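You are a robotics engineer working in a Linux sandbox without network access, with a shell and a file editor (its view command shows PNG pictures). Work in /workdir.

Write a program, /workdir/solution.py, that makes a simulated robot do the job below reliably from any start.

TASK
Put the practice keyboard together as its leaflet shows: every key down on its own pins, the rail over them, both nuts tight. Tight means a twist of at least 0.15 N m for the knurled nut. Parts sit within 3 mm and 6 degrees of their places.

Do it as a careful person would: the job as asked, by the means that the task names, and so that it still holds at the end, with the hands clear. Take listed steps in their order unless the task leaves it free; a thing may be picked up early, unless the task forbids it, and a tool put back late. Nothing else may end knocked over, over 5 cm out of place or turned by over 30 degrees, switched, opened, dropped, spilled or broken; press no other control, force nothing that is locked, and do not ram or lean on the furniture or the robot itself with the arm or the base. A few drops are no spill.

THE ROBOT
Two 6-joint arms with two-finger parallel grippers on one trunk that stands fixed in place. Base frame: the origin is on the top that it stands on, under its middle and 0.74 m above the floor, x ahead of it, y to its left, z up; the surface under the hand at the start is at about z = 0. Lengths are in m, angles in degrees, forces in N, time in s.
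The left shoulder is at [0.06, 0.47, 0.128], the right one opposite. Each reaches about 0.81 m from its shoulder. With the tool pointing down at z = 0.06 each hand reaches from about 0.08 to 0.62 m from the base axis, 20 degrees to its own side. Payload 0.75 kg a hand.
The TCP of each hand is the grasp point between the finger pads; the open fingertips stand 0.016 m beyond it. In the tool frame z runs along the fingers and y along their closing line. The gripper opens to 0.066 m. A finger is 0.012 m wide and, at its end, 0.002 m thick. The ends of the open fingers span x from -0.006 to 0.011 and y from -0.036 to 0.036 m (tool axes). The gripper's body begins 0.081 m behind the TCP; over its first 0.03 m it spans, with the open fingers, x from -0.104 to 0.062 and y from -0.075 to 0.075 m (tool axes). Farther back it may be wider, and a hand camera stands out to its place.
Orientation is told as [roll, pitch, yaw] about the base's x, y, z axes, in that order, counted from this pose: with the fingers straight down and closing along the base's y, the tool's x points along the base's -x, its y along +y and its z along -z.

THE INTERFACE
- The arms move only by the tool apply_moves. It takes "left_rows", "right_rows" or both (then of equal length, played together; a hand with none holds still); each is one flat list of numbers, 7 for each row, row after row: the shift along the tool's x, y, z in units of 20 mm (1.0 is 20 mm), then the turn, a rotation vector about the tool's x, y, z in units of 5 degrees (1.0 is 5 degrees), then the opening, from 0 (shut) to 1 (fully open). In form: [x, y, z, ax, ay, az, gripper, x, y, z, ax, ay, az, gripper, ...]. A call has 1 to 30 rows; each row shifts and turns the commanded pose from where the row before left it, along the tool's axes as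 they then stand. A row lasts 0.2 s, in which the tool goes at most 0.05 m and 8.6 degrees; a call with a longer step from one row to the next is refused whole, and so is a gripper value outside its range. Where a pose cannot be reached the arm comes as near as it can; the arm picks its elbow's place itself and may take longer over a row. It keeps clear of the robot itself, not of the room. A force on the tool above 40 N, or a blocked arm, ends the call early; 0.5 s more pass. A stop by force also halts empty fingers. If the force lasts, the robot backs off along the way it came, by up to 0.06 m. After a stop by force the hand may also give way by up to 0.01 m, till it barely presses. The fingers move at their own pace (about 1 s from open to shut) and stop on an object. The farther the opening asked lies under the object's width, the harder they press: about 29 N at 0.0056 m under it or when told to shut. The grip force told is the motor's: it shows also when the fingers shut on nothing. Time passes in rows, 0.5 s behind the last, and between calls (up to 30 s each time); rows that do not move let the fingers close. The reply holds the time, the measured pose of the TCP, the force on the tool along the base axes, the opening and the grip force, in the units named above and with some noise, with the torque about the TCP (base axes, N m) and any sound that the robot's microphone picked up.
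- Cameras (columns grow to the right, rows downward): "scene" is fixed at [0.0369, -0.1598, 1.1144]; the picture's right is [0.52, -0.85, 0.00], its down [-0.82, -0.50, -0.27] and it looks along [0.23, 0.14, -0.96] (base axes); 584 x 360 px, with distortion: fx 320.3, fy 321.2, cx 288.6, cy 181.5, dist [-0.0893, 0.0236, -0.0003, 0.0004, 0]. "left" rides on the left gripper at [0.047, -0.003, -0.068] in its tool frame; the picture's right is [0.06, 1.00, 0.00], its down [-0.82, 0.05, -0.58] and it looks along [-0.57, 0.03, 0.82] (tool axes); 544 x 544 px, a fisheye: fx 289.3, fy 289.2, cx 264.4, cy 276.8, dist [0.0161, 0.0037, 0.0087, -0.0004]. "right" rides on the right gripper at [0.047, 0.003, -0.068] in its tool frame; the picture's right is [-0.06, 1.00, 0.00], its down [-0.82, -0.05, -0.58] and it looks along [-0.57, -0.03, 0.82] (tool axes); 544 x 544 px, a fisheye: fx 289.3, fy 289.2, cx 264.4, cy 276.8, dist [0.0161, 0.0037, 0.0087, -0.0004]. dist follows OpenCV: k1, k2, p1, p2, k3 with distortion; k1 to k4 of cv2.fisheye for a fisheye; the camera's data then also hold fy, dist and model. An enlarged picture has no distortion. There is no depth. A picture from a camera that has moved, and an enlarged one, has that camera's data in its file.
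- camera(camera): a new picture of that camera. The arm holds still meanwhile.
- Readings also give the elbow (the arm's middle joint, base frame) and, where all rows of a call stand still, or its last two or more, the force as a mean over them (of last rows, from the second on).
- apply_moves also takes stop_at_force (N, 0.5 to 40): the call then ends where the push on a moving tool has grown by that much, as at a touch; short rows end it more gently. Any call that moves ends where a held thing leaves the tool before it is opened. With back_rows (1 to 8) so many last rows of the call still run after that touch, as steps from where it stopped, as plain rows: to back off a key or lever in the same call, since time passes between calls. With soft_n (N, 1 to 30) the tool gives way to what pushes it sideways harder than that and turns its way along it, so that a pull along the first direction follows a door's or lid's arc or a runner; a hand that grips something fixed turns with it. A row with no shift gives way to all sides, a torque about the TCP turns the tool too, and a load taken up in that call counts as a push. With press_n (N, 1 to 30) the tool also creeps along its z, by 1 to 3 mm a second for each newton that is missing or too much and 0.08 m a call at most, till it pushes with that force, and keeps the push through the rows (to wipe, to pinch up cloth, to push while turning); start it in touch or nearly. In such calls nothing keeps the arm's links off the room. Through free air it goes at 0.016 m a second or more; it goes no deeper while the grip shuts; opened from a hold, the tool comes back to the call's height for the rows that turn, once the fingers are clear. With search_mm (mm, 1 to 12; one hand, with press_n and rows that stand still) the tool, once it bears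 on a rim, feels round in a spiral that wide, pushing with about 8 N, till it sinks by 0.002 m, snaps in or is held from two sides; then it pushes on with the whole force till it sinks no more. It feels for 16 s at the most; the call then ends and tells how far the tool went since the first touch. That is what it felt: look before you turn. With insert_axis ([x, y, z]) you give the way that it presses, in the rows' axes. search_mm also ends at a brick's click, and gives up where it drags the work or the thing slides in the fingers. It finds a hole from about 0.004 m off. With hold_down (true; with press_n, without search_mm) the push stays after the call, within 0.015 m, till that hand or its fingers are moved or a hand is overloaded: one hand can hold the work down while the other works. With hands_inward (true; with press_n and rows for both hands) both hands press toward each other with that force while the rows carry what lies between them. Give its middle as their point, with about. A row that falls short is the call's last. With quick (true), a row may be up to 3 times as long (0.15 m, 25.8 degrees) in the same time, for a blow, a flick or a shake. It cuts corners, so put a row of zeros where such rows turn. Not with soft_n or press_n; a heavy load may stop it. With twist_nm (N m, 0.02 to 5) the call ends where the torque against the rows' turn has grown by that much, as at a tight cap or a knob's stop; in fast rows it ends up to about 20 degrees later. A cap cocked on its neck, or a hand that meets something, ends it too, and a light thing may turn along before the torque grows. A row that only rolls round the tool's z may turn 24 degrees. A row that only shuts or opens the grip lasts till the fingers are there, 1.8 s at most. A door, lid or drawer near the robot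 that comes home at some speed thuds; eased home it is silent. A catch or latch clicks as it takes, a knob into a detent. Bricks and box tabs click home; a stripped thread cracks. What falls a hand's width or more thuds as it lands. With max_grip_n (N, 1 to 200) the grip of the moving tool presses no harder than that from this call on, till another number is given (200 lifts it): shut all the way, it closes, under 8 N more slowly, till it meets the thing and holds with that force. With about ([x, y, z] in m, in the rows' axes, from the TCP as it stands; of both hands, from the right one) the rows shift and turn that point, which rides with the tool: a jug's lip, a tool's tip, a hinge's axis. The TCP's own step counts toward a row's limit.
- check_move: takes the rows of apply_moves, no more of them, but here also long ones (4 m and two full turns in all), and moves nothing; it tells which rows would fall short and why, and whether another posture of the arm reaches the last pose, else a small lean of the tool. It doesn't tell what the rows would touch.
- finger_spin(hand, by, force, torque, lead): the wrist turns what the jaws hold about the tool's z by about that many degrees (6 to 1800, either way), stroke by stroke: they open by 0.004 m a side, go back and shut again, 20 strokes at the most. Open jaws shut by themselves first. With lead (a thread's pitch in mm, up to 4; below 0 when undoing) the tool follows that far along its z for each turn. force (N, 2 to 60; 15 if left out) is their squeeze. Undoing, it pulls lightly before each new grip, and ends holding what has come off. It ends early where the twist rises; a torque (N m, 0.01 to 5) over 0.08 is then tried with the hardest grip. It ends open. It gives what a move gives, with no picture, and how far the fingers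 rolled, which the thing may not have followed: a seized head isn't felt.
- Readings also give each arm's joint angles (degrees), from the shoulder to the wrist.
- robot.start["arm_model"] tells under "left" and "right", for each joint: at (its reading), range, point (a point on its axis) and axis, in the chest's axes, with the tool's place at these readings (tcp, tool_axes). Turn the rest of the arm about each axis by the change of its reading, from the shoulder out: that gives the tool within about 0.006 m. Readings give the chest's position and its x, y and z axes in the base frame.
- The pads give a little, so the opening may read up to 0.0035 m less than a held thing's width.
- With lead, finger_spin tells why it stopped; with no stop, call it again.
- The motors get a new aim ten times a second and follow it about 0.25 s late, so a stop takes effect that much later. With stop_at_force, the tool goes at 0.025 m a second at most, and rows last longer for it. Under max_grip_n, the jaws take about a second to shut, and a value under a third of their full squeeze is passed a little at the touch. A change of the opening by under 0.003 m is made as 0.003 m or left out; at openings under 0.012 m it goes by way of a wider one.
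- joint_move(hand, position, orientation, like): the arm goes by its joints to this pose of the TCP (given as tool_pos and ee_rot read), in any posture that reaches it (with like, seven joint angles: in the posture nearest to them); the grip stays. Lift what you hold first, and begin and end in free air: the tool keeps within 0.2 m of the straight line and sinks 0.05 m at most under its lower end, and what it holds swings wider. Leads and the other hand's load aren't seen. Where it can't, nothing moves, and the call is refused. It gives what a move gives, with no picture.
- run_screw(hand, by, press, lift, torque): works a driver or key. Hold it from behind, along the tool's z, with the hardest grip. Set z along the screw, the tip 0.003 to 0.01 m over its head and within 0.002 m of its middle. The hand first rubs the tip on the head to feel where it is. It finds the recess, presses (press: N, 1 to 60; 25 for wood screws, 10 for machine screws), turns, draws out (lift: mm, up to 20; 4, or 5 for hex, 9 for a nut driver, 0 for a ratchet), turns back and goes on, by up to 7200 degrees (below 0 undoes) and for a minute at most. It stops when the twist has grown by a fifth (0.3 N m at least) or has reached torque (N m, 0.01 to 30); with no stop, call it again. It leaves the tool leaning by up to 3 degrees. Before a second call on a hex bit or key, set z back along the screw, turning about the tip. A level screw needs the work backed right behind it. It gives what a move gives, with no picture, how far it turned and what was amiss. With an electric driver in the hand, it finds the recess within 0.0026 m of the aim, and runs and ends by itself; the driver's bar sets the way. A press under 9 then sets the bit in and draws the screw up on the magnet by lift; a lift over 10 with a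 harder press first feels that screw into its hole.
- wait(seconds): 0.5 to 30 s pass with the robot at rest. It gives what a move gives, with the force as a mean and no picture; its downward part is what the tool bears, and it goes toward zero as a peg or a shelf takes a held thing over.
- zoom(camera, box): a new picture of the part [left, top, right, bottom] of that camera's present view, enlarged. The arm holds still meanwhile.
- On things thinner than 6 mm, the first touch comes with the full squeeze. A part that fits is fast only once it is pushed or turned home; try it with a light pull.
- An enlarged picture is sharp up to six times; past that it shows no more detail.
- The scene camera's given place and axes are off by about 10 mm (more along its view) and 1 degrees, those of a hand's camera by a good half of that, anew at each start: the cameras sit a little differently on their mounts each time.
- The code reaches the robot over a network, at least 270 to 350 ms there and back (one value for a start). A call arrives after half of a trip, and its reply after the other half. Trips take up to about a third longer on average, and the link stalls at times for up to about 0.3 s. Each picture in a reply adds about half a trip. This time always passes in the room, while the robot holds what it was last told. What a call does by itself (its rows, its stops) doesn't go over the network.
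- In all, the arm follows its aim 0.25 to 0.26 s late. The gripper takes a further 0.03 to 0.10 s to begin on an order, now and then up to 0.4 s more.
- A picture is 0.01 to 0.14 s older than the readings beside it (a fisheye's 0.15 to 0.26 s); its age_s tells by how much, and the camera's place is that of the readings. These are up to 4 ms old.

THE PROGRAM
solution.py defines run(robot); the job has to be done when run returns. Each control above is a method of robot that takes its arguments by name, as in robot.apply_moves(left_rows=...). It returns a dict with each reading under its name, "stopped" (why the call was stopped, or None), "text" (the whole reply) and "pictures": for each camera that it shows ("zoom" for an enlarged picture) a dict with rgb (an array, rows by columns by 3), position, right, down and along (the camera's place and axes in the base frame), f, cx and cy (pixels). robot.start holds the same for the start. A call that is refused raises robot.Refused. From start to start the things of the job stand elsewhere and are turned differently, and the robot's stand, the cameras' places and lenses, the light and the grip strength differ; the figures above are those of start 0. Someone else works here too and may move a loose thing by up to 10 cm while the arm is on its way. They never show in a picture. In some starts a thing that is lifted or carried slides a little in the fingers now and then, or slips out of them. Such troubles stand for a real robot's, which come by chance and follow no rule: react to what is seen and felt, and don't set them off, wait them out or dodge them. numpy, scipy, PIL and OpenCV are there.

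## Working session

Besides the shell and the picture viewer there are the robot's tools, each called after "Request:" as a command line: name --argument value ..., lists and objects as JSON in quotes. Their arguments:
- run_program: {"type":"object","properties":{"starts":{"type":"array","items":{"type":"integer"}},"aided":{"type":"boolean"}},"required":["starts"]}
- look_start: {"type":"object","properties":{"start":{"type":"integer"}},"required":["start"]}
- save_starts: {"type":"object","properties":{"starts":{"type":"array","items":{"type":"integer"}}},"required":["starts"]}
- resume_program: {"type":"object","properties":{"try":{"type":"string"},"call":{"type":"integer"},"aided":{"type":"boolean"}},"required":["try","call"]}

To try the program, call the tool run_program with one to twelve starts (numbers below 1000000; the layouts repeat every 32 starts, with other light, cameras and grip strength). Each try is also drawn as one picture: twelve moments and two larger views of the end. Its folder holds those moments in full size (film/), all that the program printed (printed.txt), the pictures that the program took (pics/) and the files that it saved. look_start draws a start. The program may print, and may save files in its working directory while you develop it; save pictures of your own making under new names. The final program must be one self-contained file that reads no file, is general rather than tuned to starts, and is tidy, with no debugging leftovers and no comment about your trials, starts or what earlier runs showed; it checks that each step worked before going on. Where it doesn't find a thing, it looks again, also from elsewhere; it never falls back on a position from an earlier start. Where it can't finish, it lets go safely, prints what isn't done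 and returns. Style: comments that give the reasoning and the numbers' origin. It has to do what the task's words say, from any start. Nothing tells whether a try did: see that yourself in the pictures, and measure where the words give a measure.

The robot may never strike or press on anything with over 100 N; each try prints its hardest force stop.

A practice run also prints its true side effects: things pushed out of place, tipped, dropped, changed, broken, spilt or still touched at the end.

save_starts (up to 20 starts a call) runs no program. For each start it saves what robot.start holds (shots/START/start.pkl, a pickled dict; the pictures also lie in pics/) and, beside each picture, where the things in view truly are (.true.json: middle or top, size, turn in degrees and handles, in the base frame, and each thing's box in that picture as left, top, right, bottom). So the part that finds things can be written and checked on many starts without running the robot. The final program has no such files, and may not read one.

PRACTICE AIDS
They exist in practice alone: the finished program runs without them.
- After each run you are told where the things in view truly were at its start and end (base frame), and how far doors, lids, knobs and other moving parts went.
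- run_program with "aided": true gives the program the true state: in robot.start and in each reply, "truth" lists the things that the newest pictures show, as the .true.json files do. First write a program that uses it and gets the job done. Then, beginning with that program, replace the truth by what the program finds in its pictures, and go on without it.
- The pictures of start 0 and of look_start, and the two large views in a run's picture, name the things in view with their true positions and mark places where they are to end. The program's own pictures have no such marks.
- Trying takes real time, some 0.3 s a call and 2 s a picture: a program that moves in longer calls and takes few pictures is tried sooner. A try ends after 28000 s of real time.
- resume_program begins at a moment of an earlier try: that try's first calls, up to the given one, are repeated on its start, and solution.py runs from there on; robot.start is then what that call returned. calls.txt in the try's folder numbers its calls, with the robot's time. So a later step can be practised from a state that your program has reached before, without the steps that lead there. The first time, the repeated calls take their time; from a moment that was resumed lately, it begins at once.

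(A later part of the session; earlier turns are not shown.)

```bash
cd /workdir; ls; ls dev runs; wc -l src/*; cat dev/mk.sh; cat dev/x2.py
```

```text
dev
pics
runs
shots
solution.py
src
start0
dev:
4_map_old.py
a1.py
ba0.pkl
ba0.py
ba1.py
ba2.pkl
ba2.py
ba3.pkl
ba3.py
ba4.py
ba5.py
base0.py
cal0.pkl
d1.py
d2.py
d3.py
d4.py
d5.py
d6.py
d7.py
d8.py
d9.py
geo.py
k1.py
lay.py
lg.py
lib.py
m1.py
m2.py
mk.sh
mock.py
names.py
p1.py
q1.py
q2.py
s1.py
s2.py
s3.py
s4.py
s5.py
s6.py
show.py
src_019
src_before_job
t1.py
t2.py
t3.py
t4.py
tile.py
v1.py
x1.py
x2.py

runs:
003_start2
004_start0
005_start0
006_start0
007_start0
008_start3
009_start11
009_start15
009_start2
009_start28
009_start29
009_start6
010_start0
010_start11
011_start0
011_start11
012_start3
013_start0
013_start2
014_start0
014_start1
014_start12
014_start3
014_start5
014_start6
014_start7
014_start9
015_start1
015_start11
015_start12
015_start13
015_start14
015_start16
015_start18
015_start2
015_start28
015_start3
015_start4
015_start8
016_start32
016_start33
016_start34
016_start36
016_start38
016_start42
016_start43
016_start50
016_start55
016_start60
016_start61
016_start62
017_start32
017_start33
017_start34
017_start36
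017_start38
017_start42
017_start43
017_start50
017_start55
017_start60
017_start61
017_start62
018_start32
019_start32
019_start33
019_start34
019_start36
019_start38
019_start42
019_start43
019_start50
019_start55
019_start60
019_start61
019_start62
  107 src/1_geometry.py
  277 src/2_vision.py
  144 src/3_arm.py
  121 src/4_map.py
   29 src/5_cal.py
   77 src/6_room.py
  181 src/7_plan.py
  581 src/8_job.py
 1517 total
#!/bin/bash
# usage: dev/mk.sh part-files... < extra
cd /workdir
( for f in "$@"; do cat src/$f*.py; done; cat ) > solution.py


import pickle,builtins,traceback,time
np.set_printoptions(precision=2,suppress=True,linewidth=200)
LOG=[]; TRUTH=[]; TAG=['']
def _look(self):
    r=self.robot.camera(camera=self.side); p=r['pictures'][self.side]; v=self.view(p)
    LOG.append(dict(tag=TAG[0],side=self.side,q=v.q,pic={k:x for k,x in p.items() if k!='rgb'},width=self.width,errors=self.errors.copy(),fits=[],truth=r.get('truth'),t=self.reply.get('t'),jpg=cv2.imencode('.jpg',np.ascontiguousarray(p['rgb'])[...,::-1],[cv2.IMWRITE_JPEG_QUALITY,95,cv2.IMWRITE_JPEG_SAMPLING_FACTOR,cv2.IMWRITE_JPEG_SAMPLING_FACTOR_444])[1]))
    v.n=len(LOG)-1; v.log=LOG[-1]; TRUTH.append(r.get('truth') or []); return v
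Arm.look=_look
def print(*a):
    with open('log.txt','a') as f: builtins.print(*a,file=f)
    if isinstance(a[0],str) and (': ' in a[0] or a[0].startswith('The key')): builtins.print(a[0][:110],*a[1:],'@',len(LOG))
def gs(g):
    R=Rotation.from_matrix((turn('y',g.lie)@g.pose@turn('y',180))[:3,:3]).as_euler('ZYX',degrees=True); return '%d/%d/%d/%d'%(g.y,*R.round())
def named(truth,part): return [k for k in truth or [] if k['name'].split()[0]==part.kind or part.kind in('rail','nut') and part.kind in k['name']]
def tr(arm,part):
    K=named(arm.reply.get('truth'),part) or named(TRUTH[-1] if TRUTH else [],part)
    if not K: return ''
    k=min(K,key=lambda k:np.linalg.norm(1000*np.array(k['centre'])-arm.tool[:3,3])); return (k['centre'],k['tilt'],k['yaw'])
def err(part):
    c=moved(part.pose,part.shape.bounds.mean(0)); K=[k for t in TRUTH[-20:] for k in named(t,part)] or [k for t in TRUTH for k in named(t,part)]
    return 'err %.0f'%min((np.linalg.norm(1000*np.array(k['centre'])-c) for k in K),default=-1)
_install=Job.install
def install(self,kind,seats):
    TAG[0]=kind; self.save(); return _install(self,kind,seats)
Job.install=install
def save(self):
    STATES.append(dict(n=len(LOG),t=max(a.reply['t'] for a in self.arms),bed=self.bed,feet=self.feet,parts=[(p.kind,p.pose,p.seat) for p in self.parts],arms=[(a.errors,a.lag.copy(),a.picture_shift) for a in self.arms]))
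Job.save=save; STATES=[]
_recover=Job.recover
def recover(self): self.save(); return _recover(self)
Job.recover=recover
CALLS=[]
_play=Arm.play
def play(self,commands,**o):
    c0=self.command.copy(); ok=False
    try: _play(self,commands,**o); ok=True
    finally:
        r=self.reply; CALLS.append((self.side,len(LOG),r['t'],np.array([c0,*commands],np.float32),self.q.copy(),self.lag.copy(),r[self.side+'_force'],r[self.side+'_ft_torque'],self.width,self.opening))
        if not ok and 'torque grew' not in r['text']: print('    TEXT',r['text'][:400].replace('\n',' | '),self.q-commands[-1])
Arm.play=play
_run=run
def run(robot):
    try: _run(robot)
    except Exception: builtins.print(traceback.format_exc()[-900:])
    finally: pickle.dump(LOG[:150],open('log.pkl','wb')); pickle.dump(LOG[150:],open('log2.pkl','wb')); pickle.dump(CALLS,open('calls.pkl','wb')); pickle.dump(STATES,open('states.pkl','wb')); builtins.print('cpu %.0f'%time.process_time())
```

```bash
cd /workdir; cat src/1_geometry.py src/2_vision.py
```

```text
"""Puts the practice keyboard together: 13 keys, the rail, two nuts.

Lengths are in mm and angles in degrees throughout; a pose is a 4x4 matrix.
"""
from functools import lru_cache

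import cv2
import numpy as np
from scipy.optimize import least_squares
from scipy.spatial import ConvexHull
from scipy.spatial.transform import Rotation

RAD = np.pi / 180


# ---------------------------------------------------------------- poses

def shift(x=0., y=0., z=0.):
    T = np.eye(4)
    T[:3, 3] = x, y, z
    return T


def turn(axis, deg):
    i, j = {'x': (1, 2), 'y': (2, 0), 'z': (0, 1)}[axis]
    T = np.eye(4)
    T[i, i] = T[j, j] = np.cos(deg * RAD)
    T[j, i] = np.sin(deg * RAD)
    T[i, j] = -T[j, i]
    return T


def inv(T):
    U = np.eye(4)
    U[:3, :3] = T[:3, :3].T
    U[:3, 3] = -T[:3, :3].T @ T[:3, 3]
    return U


def nudge(v):
    """The pose with shift v[:3] and rotation vector v[3:]."""
    T = shift(*v[:3])
    T[:3, :3] = cv2.Rodrigues(np.asarray(v[3:], float) * RAD)[0]
    return T


def gap(A, B):
    """Shift and rotation vector that lead from pose A to pose B, in A's axes."""
    T = inv(A) @ B
    return np.r_[T[:3, 3], Rotation.from_matrix(T[:3, :3]).as_rotvec() / RAD]


def moved(T, points):
    return np.asarray(points, float) @ T[:3, :3].T + T[:3, 3]


def yaw_of(T):
    return np.arctan2(T[1, 0], T[0, 0]) / RAD


def roll_of(T):
    """Which way up a part lies: 0 is upright, 90 and 270 are its sides."""
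    return round(np.arctan2(-T[2, 0], T[2, 2]) / RAD / 90) % 4 * 90


def flat(x, y, yaw, z=0.):
    return shift(x, y, z) @ turn('z', yaw)


def levelled(T):
    return flat(*T[:2, 3], yaw_of(T))


def tool_pose(place, yaw=0., pitch=0., roll=0.):
    """Tool pose as the robot tells it: all angles zero is fingers straight down."""
    return flat(*place[:2], yaw, place[2]) @ turn('y', pitch) @ turn('x', roll) @ turn('y', 180)


# ---------------------------------------------------------------- kinematics
# Link sizes and joint ranges are those of robot.start["arm_model"]. The joints are
# waist, shoulder, elbow, forearm roll, wrist pitch and wrist roll.

SIGN = {'left': 1, 'right': -1}
SHOULDER = {side: np.array([60, 470 * s, 128.1]) for side, s in SIGN.items()}
ELBOW_AHEAD, UPPER_ARM, FOREARM, HAND = 59.55, 300., 300., 199.7


def forward(side, q):
    return (shift(*SHOULDER[side]) @ turn('z', q[0]) @ turn('y', q[1]) @ shift(ELBOW_AHEAD, 0, UPPER_ARM)
            @ turn('y', q[2] - 90) @ shift(FOREARM) @ turn('x', q[3]) @ turn('y', q[4]) @ shift(HAND)
            @ turn('x', q[5]) @ turn('y', 90))


def inverse(side, T):
    """Joint angles with elbow up and wrist bent down. Beyond its length the arm comes out straight."""
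    wrist = T[:3, 3] - HAND * T[:3, 2] - SHOULDER[side]
    upper = np.hypot(ELBOW_AHEAD, UPPER_ARM)
    far = np.clip(np.linalg.norm(wrist), 10, upper + FOREARM - 1e-6)
    lean = np.arctan2(ELBOW_AHEAD, UPPER_ARM) / RAD
    waist = np.arctan2(wrist[1], wrist[0]) / RAD
    shoulder = (np.arctan2(np.hypot(*wrist[:2]), wrist[2])
                - np.arccos((upper**2 + far**2 - FOREARM**2) / (2 * upper * far))) / RAD - lean
    elbow = 180 - np.arccos((upper**2 + FOREARM**2 - far**2) / (2 * upper * FOREARM)) / RAD + lean
    M = inv(turn('z', waist) @ turn('y', shoulder + elbow - 90)) @ T @ turn('y', -90)
    return np.array([waist, shoulder, elbow, np.arctan2(M[1, 0], -M[2, 0]) / RAD,
                     np.arccos(np.clip(M[0, 0], -1, 1)) / RAD, np.arctan2(M[0, 1], M[0, 2]) / RAD])


# ---------------------------------------------------------------- models of the parts
# Sizes are measured on the kit. Colours are its usual RGB; only their ratios are used.

COLOUR = dict(table=(205, 135, 78), plate=(175, 110, 70), felt=(85, 135, 80), cloth=(170, 58, 62),
              wood=(245, 220, 150), ivory=(255, 255, 245), ebony=(58, 50, 47), lead=(150, 140, 135),
              steel=(215, 210, 205), hole=(60, 35, 20), slate=(75, 75, 77), black=(25, 25, 25), unknown=(np.nan,) * 3,
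              red=(245, 85, 75), orange=(255, 165, 75), yellow=(255, 235, 90), green=(115, 205, 85),
              teal=(70, 200, 180), blue=(85, 135, 220), purple=(185, 100, 200), pink=(255, 190, 210))
SHADE = 0.65        # light comes from above, so sides are this much darker
COLOUR['mirror'] = np.divide(COLOUR['table'], SHADE)    # bright metal: its sides show the table
NOTES = ['red', 'orange', 'yellow', 'green', 'teal', 'blue', 'purple', 'pink']
KEYS = NOTES + ['sharp']


def box(colour, x, y, z):
    return colour, (x, y, z), False


def disc(colour, x, y, radius, z):
    return colour, ((x - radius, x + radius), (y - radius, y + radius), z), True


def about(middle, width):
    return middle - width / 2, middle + width / 2


class Shape:
    """Boxes and upright discs, with points and directions sampled along their edges."""

    def __init__(self, parts, step=2.5):
        self.parts = parts
        self.colour = np.array([COLOUR[part[0]] for part in parts], float)
        self.box = np.array([part[1] for part in parts], float)
        self.round = np.array([part[2] for part in parts])
        self.bounds = np.array([self.box[..., 0].min(0), self.box[..., 1].max(0)])
        points, tangents = [], []
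        for span, is_round in zip(self.box, self.round):
            size = span[:, 1] - span[:, 0]
            levels = span[2][int(size[2] < 2):]     # a thin layer has one outline only
            if is_round:
                a = np.linspace(0, 2 * np.pi, int(5 * size[0] / step) + 4, endpoint=False)
                rim = span[:2].mean(1) + size[0] / 2 * np.c_[np.cos(a), np.sin(a)]
                points += [np.c_[rim, z + 0 * a] for z in levels]
                tangents += [np.c_[-np.sin(a), np.cos(a), 0 * a]] * len(levels)
                continue
            for axis in np.flatnonzero(size >= 3):
                along = np.linspace(*span[axis], max(2, int(size[axis] / step)) + 2)[1:-1]
                lines = [span[0], span[1], levels]
                lines[axis] = along
                points.append(np.stack(np.meshgrid(*lines), -1).reshape(-1, 3))
                tangents.append(np.tile(np.eye(3)[axis], (len(points[-1]), 1)))
        self.points, self.tangents = np.vstack(points), np.vstack(tangents)

    def parts_at(self, T):
        """The boxes and discs after a shift and any number of quarter turns."""
        return [(colour, np.sort(moved(T, np.transpose(span)), axis=0).T, is_round)
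                for colour, span, is_round in self.parts]

    def distance(self, points):
        """How far each point is from the shape."""
        beyond = np.maximum(self.box[..., 0] - points[..., None, :], points[..., None, :] - self.box[..., 1])
        return np.linalg.norm(np.maximum(beyond, 0), axis=-1).min(-1)

    def lie(self, roll):
        """Its pose at rest on the table when rolled about its length: on the facet of its hull under its middle."""
        corners = [(x, y, z) for xs, ys, zs in self.box for x in xs for y in ys for z in zs]
        facets = ConvexHull(moved(turn('y', roll), corners)).equations
        facets = facets[facets[:, 2] < -0.5]
        *normal, offset = facets[np.argmin(facets @ turn('y', roll) @ np.r_[self.bounds.mean(0), 1] / facets[:, 2])]
        return shift(z=-offset) @ nudge(np.r_[0, 0, 0, np.cross(normal, [0, 0, -1]) / RAD]) @ turn('y', roll)

    def cast(self, T, eye, rays):
        """Depth and colour where rays first meet the shape at pose T."""
        origin, rays = moved(inv(T), eye), rays @ T[:3, :3]
        with np.errstate(all='ignore'):
            t = (self.box - origin[:, None]).astype(np.float32) / rays[:, None, :, None].astype(np.float32)
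            near, far = np.minimum(t[..., 0], t[..., 1]), np.maximum(t[..., 0], t[..., 1])
            enter, leave = near.max(2), far.min(2)
            spans = self.box[self.round]
            centre, radius = spans[:, :2].mean(2) - origin[:2], (spans[:, 0, 1] - spans[:, 0, 0]) / 2
            square = (rays[:, :2]**2).sum(1)[:, None]
            middle = rays[:, :2] @ centre.T / square
            half = np.sqrt(middle**2 - ((centre**2).sum(1) - radius**2) / square)
            enter[:, self.round] = np.maximum(enter[:, self.round], middle - half)
            leave[:, self.round] = np.minimum(leave[:, self.round], middle + half)
            enter = np.where((enter < leave) & (enter > 0), enter, np.inf)
        first = np.arange(len(rays)), enter.argmin(1)
        shade = np.where(enter[first] > near[first][:, abs(T[2, :3]).argmax()], SHADE, 1)
        return enter[first], self.colour[first[1]] * shade[:, None]


# The bed's frame: origin under its middle, x to the player's right, y from the front to the back.
PLATE, STUD_X, STUD_Y, POST_TOP, STUD_TOP = 12., 108., 31.3, 49., 75.
PIN_Y, PIN_TOP, KEY_SEAT = 9.3, 46.3, 24.
HEAD_X = dict(zip(NOTES, -82.25 + 23.5 * np.arange(8)))
PIN_X = dict(zip(NOTES, (-86.95, -58.75, -30.55, -16.79, 10.07, 36.93, 63.79, 82.25)))
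SHARP_X = (-72.85, -44.65, -3.36, 23.5, 50.36)
TAIL_WIDTH = dict(zip(NOTES, (13, 13, 13, 12.3, 12.3, 12.3, 12.3, 22.4)))

TABLE = Shape([box('table', (-2000, 2000), (-2000, 2000), (-20, 0))], step=1000)
BED = Shape([box('plate', (-120, 120), (-119, 119), (0, PLATE)),
             box('ivory', (-94, 94), (-117, -104), (PLATE, PLATE + 0.1)),
             box('felt', (-95, 95), (-95, -32.8), (PLATE, PLATE + 1)),
             box('cloth', (-95, 95), about(PIN_Y, 7.8), (PLATE, 23)),
             box('felt', (-95, 95), (84.5, 107), (PLATE, 22.6))]
            + [box('plate', about(x, 20.5), about(STUD_Y, 25), (PLATE, POST_TOP)) for x in (-STUD_X, STUD_X)]
            + [disc('steel', x, STUD_Y, 3, (POST_TOP, STUD_TOP)) for x in (-STUD_X, STUD_X)]
            + [box(note, about(HEAD_X[note], 20), (-115.8, -105.1), (PLATE, PLATE + 0.2)) for note in NOTES])


def white_key(note, dot):
    """A key's frame lies like the bed's, with its origin at the lower end of the balance hole."""
    x = HEAD_X[note] - PIN_X[note]
    head, tail = about(x, 22.4 + GLARE), about(0, TAIL_WIDTH[note] + GLARE)
    return Shape([box('wood', tail, (-62.4, 99.5), (0, 17.9)), box('wood', head, (-111.5, -62.4), (0, 17.9)),
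                  box('ivory', tail, (-62.4, -8.2), (16.5, 18)), box('ivory', head, (-111.5, -62.4), (16.5, 18)),
                  disc(dot, x, -94.6, 7.9, (18, 18.1)), disc('lead', 0, 84.5, 4.3, (18, 18.1)), HOLE])


GLARE = 0.3     # pale things look this much wider than they are, and dark ones narrower
HOLE = box('hole', (-2.2, 2.2), (-3.5, 2.2), (18, 18.1))
ANY_WHITE = white_key('orange', 'ivory')     # the D's head is in the middle of where the others' are
SHAPES = {note: white_key(note, note) for note in NOTES}
SHAPES['sharp'] = Shape([box('wood', about(0, 11.5 + GLARE), (-60, 100), (0, 18)),
                         box('ebony', about(0, 9.6), (-60, -8.1), (18, 28)), disc('lead', 0, 85, 3.8, (18, 18.1)), HOLE])
SHAPES['rail'] = Shape([box('slate', about(0, 22 - GLARE), about(0, 240 - GLARE), (0, 12))]
                       + [disc('black', 0, y, 3.85, (12, 12.1)) for y in (-STUD_X, STUD_X)])
SHAPES['nut'] = Shape([disc('mirror', 0, 0, 8, (0, 4)), disc('mirror', 0, 0, 12.4, (4, 13.9)),
                       disc('steel', 0, 0, 12.5, (13.9, 14)), disc('hole', 0, 0, 3, (14, 14.1))], step=1.5)


def fingers(opening):
    """The fingers in the tool's frame, as steps that widen, and draw apart, toward the gripper's body."""
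    steps = [((-6, 7), (0, 4), (6, 16)), ((-8, 10), (0, 9), (-6, 6)), ((-10, 13), (1, 14), (-18, -6)),
             ((-12, 17), (2.5, 20), (-32, -18)), ((-14, 20), (4, 24), (-46, -32)), ((-16, 16), (6, 60), (-80, -46)),
             ((16, 28), (11, 60), (-80, -46))]
    return Shape([box('unknown', x, sorted(s * (opening / 2 + np.array(y))), z) for x, y, z in steps for s in (-1, 1)]
                 + [box('unknown', (-104, 30), (-75, 75), (-111, -75))], step=20)


# ---------------------------------------------------------------- pictures

class View:
    """A fisheye or enlarged picture with the camera's pose, and the fingers that stand in its way."""

    def __init__(self, picture, arm, q):
        self.rgb = np.asarray(picture['rgb'], np.float32)
        self.size = np.array(self.rgb.shape[1::-1])
        self.focal = np.array([picture['f'], picture.get('fy', picture['f'])])
        self.centre = np.array([picture['cx'], picture['cy']])
        self.fisheye = picture['dist'] if picture.get('model') == 'fisheye' else None
        self.arm, self.q, self.fingers = arm, q, fingers(arm.width)
        self.renewed()

    def renewed(self):
        """The view with its place reckoned from the arm's errors as they are known now."""
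        self.pose, self.tool = self.arm.true_camera(self.q, self.arm.errors), self.arm.true_tool(self.q, self.arm.errors)
        return self

    def bend(self, angle):
        return angle * np.polyval(np.r_[self.fisheye[::-1], 1], angle**2)

    def project(self, points):
        X = moved(inv(self.pose), points)
        if self.fisheye is None:
            return self.centre + self.focal * X[..., :2] / np.maximum(X[..., 2:], 1e-3)
        r = np.linalg.norm(X[..., :2], axis=-1, keepdims=True) + 1e-9
        return self.centre + self.focal * X[..., :2] / r * self.bend(np.minimum(np.arctan2(r, X[..., 2:]), 1.6))

    def rays(self, pixels):
        m = (pixels - self.centre) / self.focal
        r = np.linalg.norm(m, axis=1, keepdims=True) + 1e-9
        angles = np.linspace(0, 1.6, 400)
        angle = np.arctan(r) if self.fisheye is None else np.interp(r, self.bend(angles), angles)
        return np.c_[m / r * np.sin(angle), np.cos(angle)] @ self.pose[:3, :3].T

    def inside(self, pixels, margin=4):
        ok = ((pixels >= margin) & (pixels <= self.size - 1 - margin)).all(-1)
        # The fisheye's corners are black beyond a circle of 300 pixels.
        return ok if self.fisheye is None else ok & (np.linalg.norm(pixels - self.centre, axis=-1) < 300 - margin)

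    def at(self, pixels):
        pixels = pixels.astype(np.float32)
        return cv2.remap(self.rgb, pixels[..., 0], pixels[..., 1], cv2.INTER_LINEAR, borderMode=cv2.BORDER_REPLICATE)

    def expect(self, scene, pixels):
        """Depth and colour that a list of (shape, pose) would give at these pixels."""
        rays = self.rays(pixels)
        depth, colour = np.full(len(rays), np.inf), np.full((len(rays), 3), np.nan)
        for shape, T in scene + [(self.fingers, self.tool)]:
            with np.errstate(all='ignore'):     # only rays that meet the shape's bounding box are worth casting
                t = (shape.bounds - moved(inv(T), self.pose[:3, 3]))[:, None] / (rays @ T[:3, :3])
            near = np.flatnonzero(np.maximum(np.minimum(*t).max(1), 0) < np.minimum(np.maximum(*t).min(1), depth))
            if len(near):
                d, c = shape.cast(T, self.pose[:3, 3], rays[near])
                nearer = d < depth[near]
                depth[near[nearer]], colour[near[nearer]] = d[nearer], c[nearer]
        return depth, colour


def contrast(a, b):
    """Relative colour step from b to a. Brightness counts for a third only, as shadows change it."""
    step = 2 * (a - b) / (a + b + 20)
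    return step - 0.65 * step.mean(-1, keepdims=True)


def find_edges(view, shape, T, others, reach):
    """For each visible edge point, the four best colour steps within reach across the edge."""
    points = moved(T, shape.points)
    pixels = view.project(points)
    distance = np.linalg.norm(points - view.pose[:3, 3], axis=1)
    scene = [(shape, T)] + others + [(TABLE, np.eye(4))]
    index = np.flatnonzero(view.inside(pixels))
    index = index[view.expect(scene, pixels[index])[0] > distance[index] - 0.8]
    points, pixels, scale = points[index], pixels[index], view.focal[0] / distance[index]
    tangent = view.project(points + shape.tangents[index] @ T[:3, :3].T) - pixels
    length = np.linalg.norm(tangent, axis=1)
    tangent /= length[:, None] + 1e-9
    normal = tangent[:, ::-1] * [1, -1]
    wanted = contrast(view.expect(scene, pixels + 1.5 * normal)[1], view.expect(scene, pixels - 1.5 * normal)[1])
    strength = np.linalg.norm(wanted, axis=1)
    usable = (strength > 0.15) & (length > 0.3 * scale)
    if usable.sum() < 8:
        return None
    index, pixels, tangent, normal, wanted, strength, scale = (
        a[usable] for a in (index, pixels, tangent, normal, wanted, strength, scale))

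    span = int(np.clip(reach * np.median(scale), 3, 60))
    across = np.arange(-span - 3, span + 3.01, 0.5)
    line = pixels[:, None] + across[:, None] * normal[:, None]
    profile = sum(view.at(line + k * tangent[:, None]) for k in (-1.5, -0.5, 0.5, 1.5)) / 4
    seen = contrast(profile[:, 11:-1], profile[:, 1:-11])
    alike = (seen * wanted[:, None]).sum(2) / strength[:, None]
    cosine = alike / (np.linalg.norm(seen, axis=2) + 0.02)
    score = np.clip(1.5 * alike / strength[:, None], 0, 1) * np.clip((cosine - 0.5) / 0.35, 0, 1)
    # The edge lies where the slope peaks; a parabola through three samples places it between them.
    slope = np.linalg.norm(profile[:, 7:-3] - profile[:, 3:-7], axis=2)
    a, b, c = slope[:, :-2], slope[:, 1:-1], slope[:, 2:]
    score *= (b >= a) & (b > c) & view.inside(line[:, 6:-6], 2)
    offset = across[6:-6] + 0.25 * np.clip((a - c) / np.minimum(a - 2 * b + c, -1e-6), -1, 1)
    best = np.argsort(-score * np.exp(-0.3 * (offset / span)**2), axis=1)[:, :4]
    return (shape.points[index], pixels, normal, scale,
            np.take_along_axis(offset, best, 1), np.take_along_axis(score, best, 1))


def fit(views, shape, guess, spread, others=(), reaches=(8, 3, 1.2)):
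    """Lays a shape's edges on those in some pictures, starting from a guess.

    spread holds the guess's standard deviations: across, along and up, then the turns about these.
    Returns the pose, the share of the edges that were found, and the pose's information matrix.
    """
    spread = np.array(spread, float)[[2, 1, 0, 5, 4, 3] if roll_of(guess) % 180 else slice(6)]
    T, prior = guess, np.diag(1 / spread**2)
    for reach in reaches:
        edges = [(view, found) for view in views if (found := find_edges(view, shape, T, list(others), reach))]
        if not edges:
            return guess, 0., prior
        pixels, normal, scale, offset, score = (np.concatenate(a) for a in zip(*(found[1:] for _, found in edges)))

        def across(U):
            seen = np.concatenate([view.project(moved(U, found[0])) for view, found in edges])
            return ((seen - pixels) * normal).sum(1)

        for blur in np.geomspace(reach / 2, reach / 5, 6):
            now = across(T)
            J = np.stack([(across(T @ nudge(d)) - now) / 0.02 for d in 0.02 * np.eye(6)], 1)
            sigma = np.hypot(blur * scale, 0.6)
            miss = offset - now[:, None]
            vote = score * np.exp(-0.5 * (miss / sigma[:, None])**2)
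            support = vote.sum(1)
            # Neighbouring points share their errors, so six of them count as one.
            weight = support / (support + 0.15) / sigma**2 / 6
            information = prior + J.T @ (J * weight[:, None])
            pull = J.T @ (weight * (vote * miss).sum(1) / (support + 1e-9)) - prior @ gap(guess, T)
            T = T @ nudge(np.linalg.solve(information, pull))
    return T, np.mean(support > 0.3), information
```

```bash
cd /workdir; cat src/3_arm.py src/4_map.py src/5_cal.py
```

```text
# ---------------------------------------------------------------- one arm

# The cameras' places on the grippers as the robot gives them.
MOUNT = {'left': nudge([47, -2.74, -68.1, -28.09, -26.46, 83.63]),
         'right': nudge([47, 2.74, -68.1, -26.88, -28.54, 90.21])}
WIDE = 66.
SIDEWAYS = np.array([True, False, False, True, False, True])    # joints that rest while the tool goes straight down
STICK = np.array([0.08, 0.1, 0.1, 0.2, 0.1, 0.25])              # a joint doesn't follow smaller changes
CLOSE = np.array([0.07, 0.3, 0.45, 0.15, 0.4, 0.22])            # sideways, each of these is worth half a millimetre
EASE = (0.5, 0.2, 0.05, 0.)
LAG_LIMITS = [-0.8, -2.5, -1.2, -1.2, -1.4, -1.], [0.8, 1.2, 2., 1.2, 1., 1.]


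class Trouble(Exception):
    """A step didn't work, so things have to be looked at anew."""


class Arm:
    """Moves one arm and takes its pictures, with the errors of its joints and camera taken out."""

    def __init__(self, robot, side):
        self.robot, self.side = robot, side
        self.errors = np.zeros(15)      # six joint offsets, the camera's mount, the arm's base
        self.opening = WIDE
        # How far each joint trails its command when it moves down (first row) or up.
        self.lag = np.array([[-0.1, -1.0, -0.1, -0.2, -0.4, -0.25], [0.1, 0.2, 0.5, 0.2, 0.1, 0.25]])
        self.note(robot.start)
        self.command, self.adrift = self.q, False
        # The place given with a picture differs from the readings by a fixed shift.
        self.picture_shift = (1000 * np.array(robot.start['pictures'][side]['position'])
                              - (forward(side, self.q) @ MOUNT[side])[:3, 3])

    def note(self, reply):
        self.reply = reply
        roll, pitch, yaw = reply[self.side + '_ee_rot']
        self.q = inverse(self.side, tool_pose(1000 * np.array(reply[self.side + '_tool_pos']), yaw, pitch, roll))
        self.width = 1000 * reply[self.side + '_opening']

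    def true_tool(self, q, errors):
        return shift(*errors[12:]) @ forward(self.side, q + errors[:6])

    def true_camera(self, q, errors):
        return self.true_tool(q, errors) @ MOUNT[self.side] @ nudge(errors[6:12])

    @property
    def tool(self):
        return self.true_tool(self.q, self.errors)

    def joints_for(self, T):
        return inverse(self.side, shift(*-self.errors[12:]) @ T) - self.errors[:6]

    def rows(self, start, end):
        """(row, joint angles after it) for the way between two commands, halved until each step is allowed."""
        step = gap(forward(self.side, start), forward(self.side, end)).round(7)
        # A row may go 50 mm and 8.6 degrees, or roll by 24, and is given in units of 20 mm and 5 degrees.
        most = 22 if abs(step[:5]).max() < 1e-6 else 8
        if np.linalg.norm(step[:3]) < 45 and np.linalg.norm(step[3:]) < most:
            return [([*(step[:3] / 20).tolist(), *(step[3:] / 5).tolist(), self.opening / WIDE], end)]
        return self.rows(start, (start + end) / 2) + self.rows((start + end) / 2, end)

    def play(self, commands, **options):
        """Runs through a list of commanded joint angles."""
        steps = [step for start, end in zip([self.command, *commands], commands) for step in self.rows(start, end)]
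        for first in range(0, len(steps), 30):
            rows, ends = zip(*steps[first:first + 30])
            self.note(self.robot.apply_moves(**{self.side + '_rows': sum(rows, [])}, **options))
            self.command = ends[-1]
            # Soft joints trail by 3 degrees at most. Beyond that, the robot has kept the arm from going there.
            if self.reply['stopped'] or abs(self.q - self.command).max() > 6:
                self.command, self.adrift = self.q, True
                raise Trouble(self.reply['stopped'] or 'the arm did not follow')

    def follow(self, path, free=True, **options):
        """Goes through a list of joint angles, each joint's command leading by its lag."""
        commands, rest, lead = [], self.q, self.command - self.q
        way, run = np.zeros(6), np.zeros(6)
        for q in path:
            step = q - rest
            moving = (abs(step) > STICK) | (step * way > 0)
            run = np.where(moving, step + run * (step * way > 0), run)
            way, rest = np.sign(run), np.where(moving, q, rest)
            lead = np.where(moving, self.lag[(way > 0).astype(int), np.arange(6)], lead)
            commands.append(rest + lead)
        self.play(commands, **options)
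        # What a joint is still short of after a real move, it gets as more lead the next time it goes that way.
        real = (abs(run) > 0.4) & free
        self.lag[(way > 0).astype(int)[real], real] += 0.4 * np.clip(rest - self.q, -1, 1)[real]
        self.lag = np.clip(self.lag, *LAG_LIMITS)

    def line(self, q, T, pace=30.):
        """Joint angles along a straight way from q to T. The tool turns as the joints do, so within their range."""
        start, goal = self.true_tool(q, self.errors), self.joints_for(T)
        count = int(max(np.linalg.norm(T[:3, 3] - start[:3, 3]) / pace, abs(goal - q).max() / 5)) + 1
        path = []
        for share in np.arange(1, count + 1) / count:
            U = self.true_tool(q + share * (goal - q), self.errors)
            U[:3, 3] = start[:3, 3] + share * (T[:3, 3] - start[:3, 3])
            between = self.joints_for(U)
            path.append(between if between[2] > 25 else q + share * (goal - q))
        return path

    def go(self, T, pace=30., first=(), free=True):
        """A straight move, after the joint angles in first. It ends gently, so the joints stop where they should."""
        path = [self.q, *first]
        *path, goal = path + self.line(path[-1], T, pace)
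        self.follow(path[1:] + [goal + s * (path[-1] - goal) for s in EASE], free)

    def settle(self, T, slack=1., tries=6):
        """Comes down to T afresh until all joints are close to it; small corrections would only stick and slip."""
        goal = self.joints_for(T)
        back = self.joints_for(shift(z=8) @ T) - goal + SIDEWAYS * 0.7
        for _ in range(tries):
            off = abs(self.q - goal) > slack * CLOSE
            if not off.any():
                break
            self.follow([np.where(off | ~SIDEWAYS, goal + s * back, self.q) for s in (1, 1, *EASE)])

    def anchor(self):
        """Makes the commanded pose known again after the robot has changed it by itself."""
        T = forward(self.side, self.q)
        angles = Rotation.from_matrix((T @ turn('y', 180))[:3, :3]).as_euler('xyz', degrees=True)
        self.command, self.adrift = self.q, False
        self.note(self.robot.joint_move(hand=self.side, position=(T[:3, 3] / 1000).tolist(),
                                        orientation=angles.tolist(), like=list(self.reply[self.side + '_joint angles'])))

    def grip(self, opening):
        self.opening = opening
        self.play([self.command])

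    def lift(self, height, pace=15.):
        self.go(shift(z=height) @ self.tool, pace)
        if self.adrift:
            self.anchor()

    def view(self, picture):
        """The joints creep after a move, so their angles are taken from the picture's own place."""
        given = shift(*(1000 * np.array(picture['position']) - self.picture_shift))
        given[:3, :3] = Rotation.from_matrix(np.c_[picture['right'], picture['down'], picture['along']]).as_matrix()
        return View(picture, self, inverse(self.side, given @ inv(MOUNT[self.side])))

    def look(self):
        return self.view(self.robot.camera(camera=self.side)['pictures'][self.side])


# ---------------------------------------------------------------- finding things from above

CELL = 2.
GRID = np.stack(np.meshgrid(np.arange(-100, 760, CELL), np.arange(-800, 800, CELL), indexing='ij'), -1)


def table_colour(view):
    """The brown that fills most of a picture. Colours are taken relative to it, which cancels the light."""
    r, g, b = (pixels := view.rgb[::4, ::4].reshape(-1, 3)).T
    brown = pixels[(g > 0.52 * r) & (g < 0.82 * r) & (b < 0.8 * g) & (r > 70)]
    return np.percentile(brown, 60, axis=0) if len(brown) > 200 else np.array(COLOUR['table'], float)


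def from_above(view, height):
    """The picture laid on a level plane, and how steeply it sees each cell (0: not at all)."""
    points = np.dstack([GRID, np.full(GRID.shape[:2], height)])
    pixels = view.project(points)
    coarse = np.stack(np.meshgrid(*[np.arange(2., n, 4) for n in view.size]), -1)
    hidden = np.isfinite(view.expect([], coarse.reshape(-1, 2))[0]).reshape(coarse.shape[:2])
    hidden = cv2.dilate(hidden.astype(np.uint8), np.ones((5, 5)))
    hidden = cv2.remap(hidden, *(pixels / 4).astype(np.float32).transpose(2, 0, 1), cv2.INTER_NEAREST)
    rays = view.pose[:3, 3] - points
    steep = rays[..., 2] / np.linalg.norm(rays, axis=2)
    return view.at(pixels) / table_colour(view), steep * (view.inside(pixels) & (hidden == 0) & (steep > 0.4))


def mosaic(views, height):
    """Each cell from the view that sees it most steeply; unseen cells pass for bare table."""
    image, best = np.ones(GRID.shape[:2] + (3,), np.float32), np.zeros(GRID.shape[:2])
    for view in views:
        colours, steep = from_above(view, height)
        better = steep > best
        image[better], best[better] = colours[better], steep[better]
    return image


def tint(relative):
    """Two colour ratios, which shadows leave alone, and a little of the brightness. Bare table gives zeros."""
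    red, green, blue = np.moveaxis(np.log(relative + 0.02), -1, 0)
    # Limited to ivory's values, or a few cells of bright colour would outweigh a whole key.
    return np.dstack([2 * (green - red), blue - red, 0.4 * green]).clip(-1, 1).astype(np.float32)


def template(shape, lie):
    """A lying shape's tint from above with a rim of table, and where the first cell is in the shape's place."""
    low, high = np.sort(moved(lie, shape.bounds), axis=0)[:, :2]
    rim = 10
    x, y = (np.arange(a - rim, b + rim + 1, CELL) for a, b in zip(low, high))
    eye = np.array([0.01, 0.01, 5000])
    rays = np.stack(np.meshgrid(x, y, 0, indexing='ij'), -1).reshape(-1, 3) - eye
    depth, colour = shape.cast(lie, eye, rays / eye[2])
    colour = np.where(np.isfinite(depth)[:, None], colour / COLOUR['table'], 1)
    return cv2.blur(tint(colour.reshape(len(x), len(y), 3)), (2, 2)), np.array([x[0], y[0]]) - CELL / 2


def matches(image, shape, lie=np.eye(4), count=1, step=4):
    """Where a shape that lies like this best matches a mosaic: (correlation, pose), the best first."""
    pattern, corner = template(shape, lie)
    seen = np.argwhere((image != 1).any(2))
    outline = cv2.convexHull(seen.astype(np.int32))[:, 0] * CELL + GRID[0, 0]
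    # A little noise keeps the faint grain of the table from matching anything.
    image = tint(image) + np.random.default_rng(0).normal(0, 0.06, image.shape).astype(np.float32)
    found = []
    for yaw in range(0, 360, step):
        R = turn('z', yaw)[:2, :2]
        low, high = (outline @ R).min(0) - 30, (outline @ R).max(0) + 30
        size = np.maximum((high - low) / CELL, pattern.shape[:2]).astype(int)
        warp = np.c_[R[::-1, ::-1], ((R @ low - GRID[0, 0]) / CELL)[::-1]]
        turned = cv2.warpAffine(image, warp, tuple(size[::-1]), flags=cv2.INTER_LINEAR | cv2.WARP_INVERSE_MAP,
                                borderMode=cv2.BORDER_REPLICATE)
        score = cv2.matchTemplate(turned, pattern, cv2.TM_CCOEFF_NORMED)
        peaks = np.argwhere((score == cv2.dilate(score, np.ones((9, 9)))) & (score > 0.35))
        found += [(score[tuple(cell)], flat(*R @ (low + CELL * cell - corner), yaw) @ lie) for cell in peaks]
    best, middle = [], shape.bounds.mean(0)
    for score, T in sorted(found, key=lambda match: -match[0]):
        if len(best) < count and all(shape.distance(moved(inv(U) @ T, middle)) > 6 for _, U in best):
            best.append((score, T))
    return best


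def end_for_end(shape, T):
    middle = moved(T, shape.bounds.mean(0))
    return shift(*middle) @ turn('z', 180) @ shift(*-middle) @ T


def erase(image, scene):
    """Paints known things out of a mosaic, so that they can't be taken for others."""
    for shape, T in scene:
        (x0, y0, z0), (x1, y1, z1) = shape.bounds + [[-4], [4]]
        corners = moved(T, [(x, y, z) for x in (x0, x1) for y in (y0, y1) for z in (z0, z1)])
        cells = np.rint((corners[:, :2] - GRID[0, 0]) / CELL).astype(np.int32)
        cv2.fillConvexPoly(image, cv2.convexHull(cells[:, ::-1].copy()), (1.001,) * 3)


def best_views(views, shape, T, count):
    """The views that show the most of a shape, and from the closest."""
    def worth(view):
        points = moved(T, shape.points[::10])
        pixels = view.project(points)
        seen = view.inside(pixels) & np.isinf(view.expect([], pixels)[0])
        return np.sum(seen / np.linalg.norm(points - view.pose[:3, 3], axis=1)**2)

    return sorted(views, key=worth, reverse=True)[:count]


def dot_likeness(view, note, T):
    """Cosine between a note's colour and that of a key's dot, both as steps from the white beside it.

    A dot that doesn't show tells nothing, and gets a middling value.
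    """
    angles = np.arange(16) * np.pi / 8
    ring = np.c_[np.cos(angles), np.sin(angles), 0 * angles]
    # The letter takes up the dot's inner 5 mm.
    rings = [view.project(moved(T, r * ring + (HEAD_X[note] - PIN_X[note], y, 18))) for r, y in ((6.3, -94.6), (5, -74))]
    if roll_of(T) or not all((view.inside(pixels) & np.isinf(view.expect([], pixels)[0])).all() for pixels in rings):
        return 0.7
    dot, white = (np.median(view.at(pixels[None])[0], 0) for pixels in rings)
    seen, wanted = contrast(dot, white), contrast(np.array(COLOUR[note]), np.array(COLOUR['ivory']))
    return seen @ wanted / (np.linalg.norm(seen) + 0.02) / np.linalg.norm(wanted)


# ---------------------------------------------------------------- calibration

# Standard deviations of Arm.errors, after the sizes that the robot's description gives for them.
ERROR_SPREAD = np.array([2, 0.5, 0.5, 3, 3, 3, 6, 6, 6, 0.7, 0.7, 0.7, 1, 1, 1])


def calibrate(sightings, bed):
    """Sets the arms' errors so that all sightings agree on one level bed, and returns its pose.

    A sighting is a view, the bed's pose in that camera's frame, and that pose's information matrix.
    """
    arms = list(dict.fromkeys(view.arm for view, _, _ in sightings))
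    floor = np.diag(np.square([0.3, 0.3, 0.3, 0.15, 0.15, 0.15]))    # what the joint model leaves over
    weights = [np.linalg.cholesky(np.linalg.inv(np.linalg.inv(H) + floor)).T for _, _, H in sightings]

    def misfit(x):
        errors = dict(zip(arms, x[3:].reshape(-1, 15)))
        rows = [W @ gap(view.arm.true_camera(view.q, errors[view.arm]) @ seen, flat(*x[:3]))
                for (view, seen, _), W in zip(sightings, weights)]
        # A sighting that is far off counts less and less, as it is likely a wrong fit.
        rows = [row / (1 + row @ row / 25)**0.25 for row in rows]
        return np.concatenate(rows + [e / ERROR_SPREAD for e in errors.values()])

    x = least_squares(misfit, np.concatenate([bed[:2, 3], [yaw_of(bed)]] + [arm.errors for arm in arms])).x
    for arm, errors in zip(arms, x[3:].reshape(-1, 15)):
        arm.errors = errors
    return flat(*x[:3])
```

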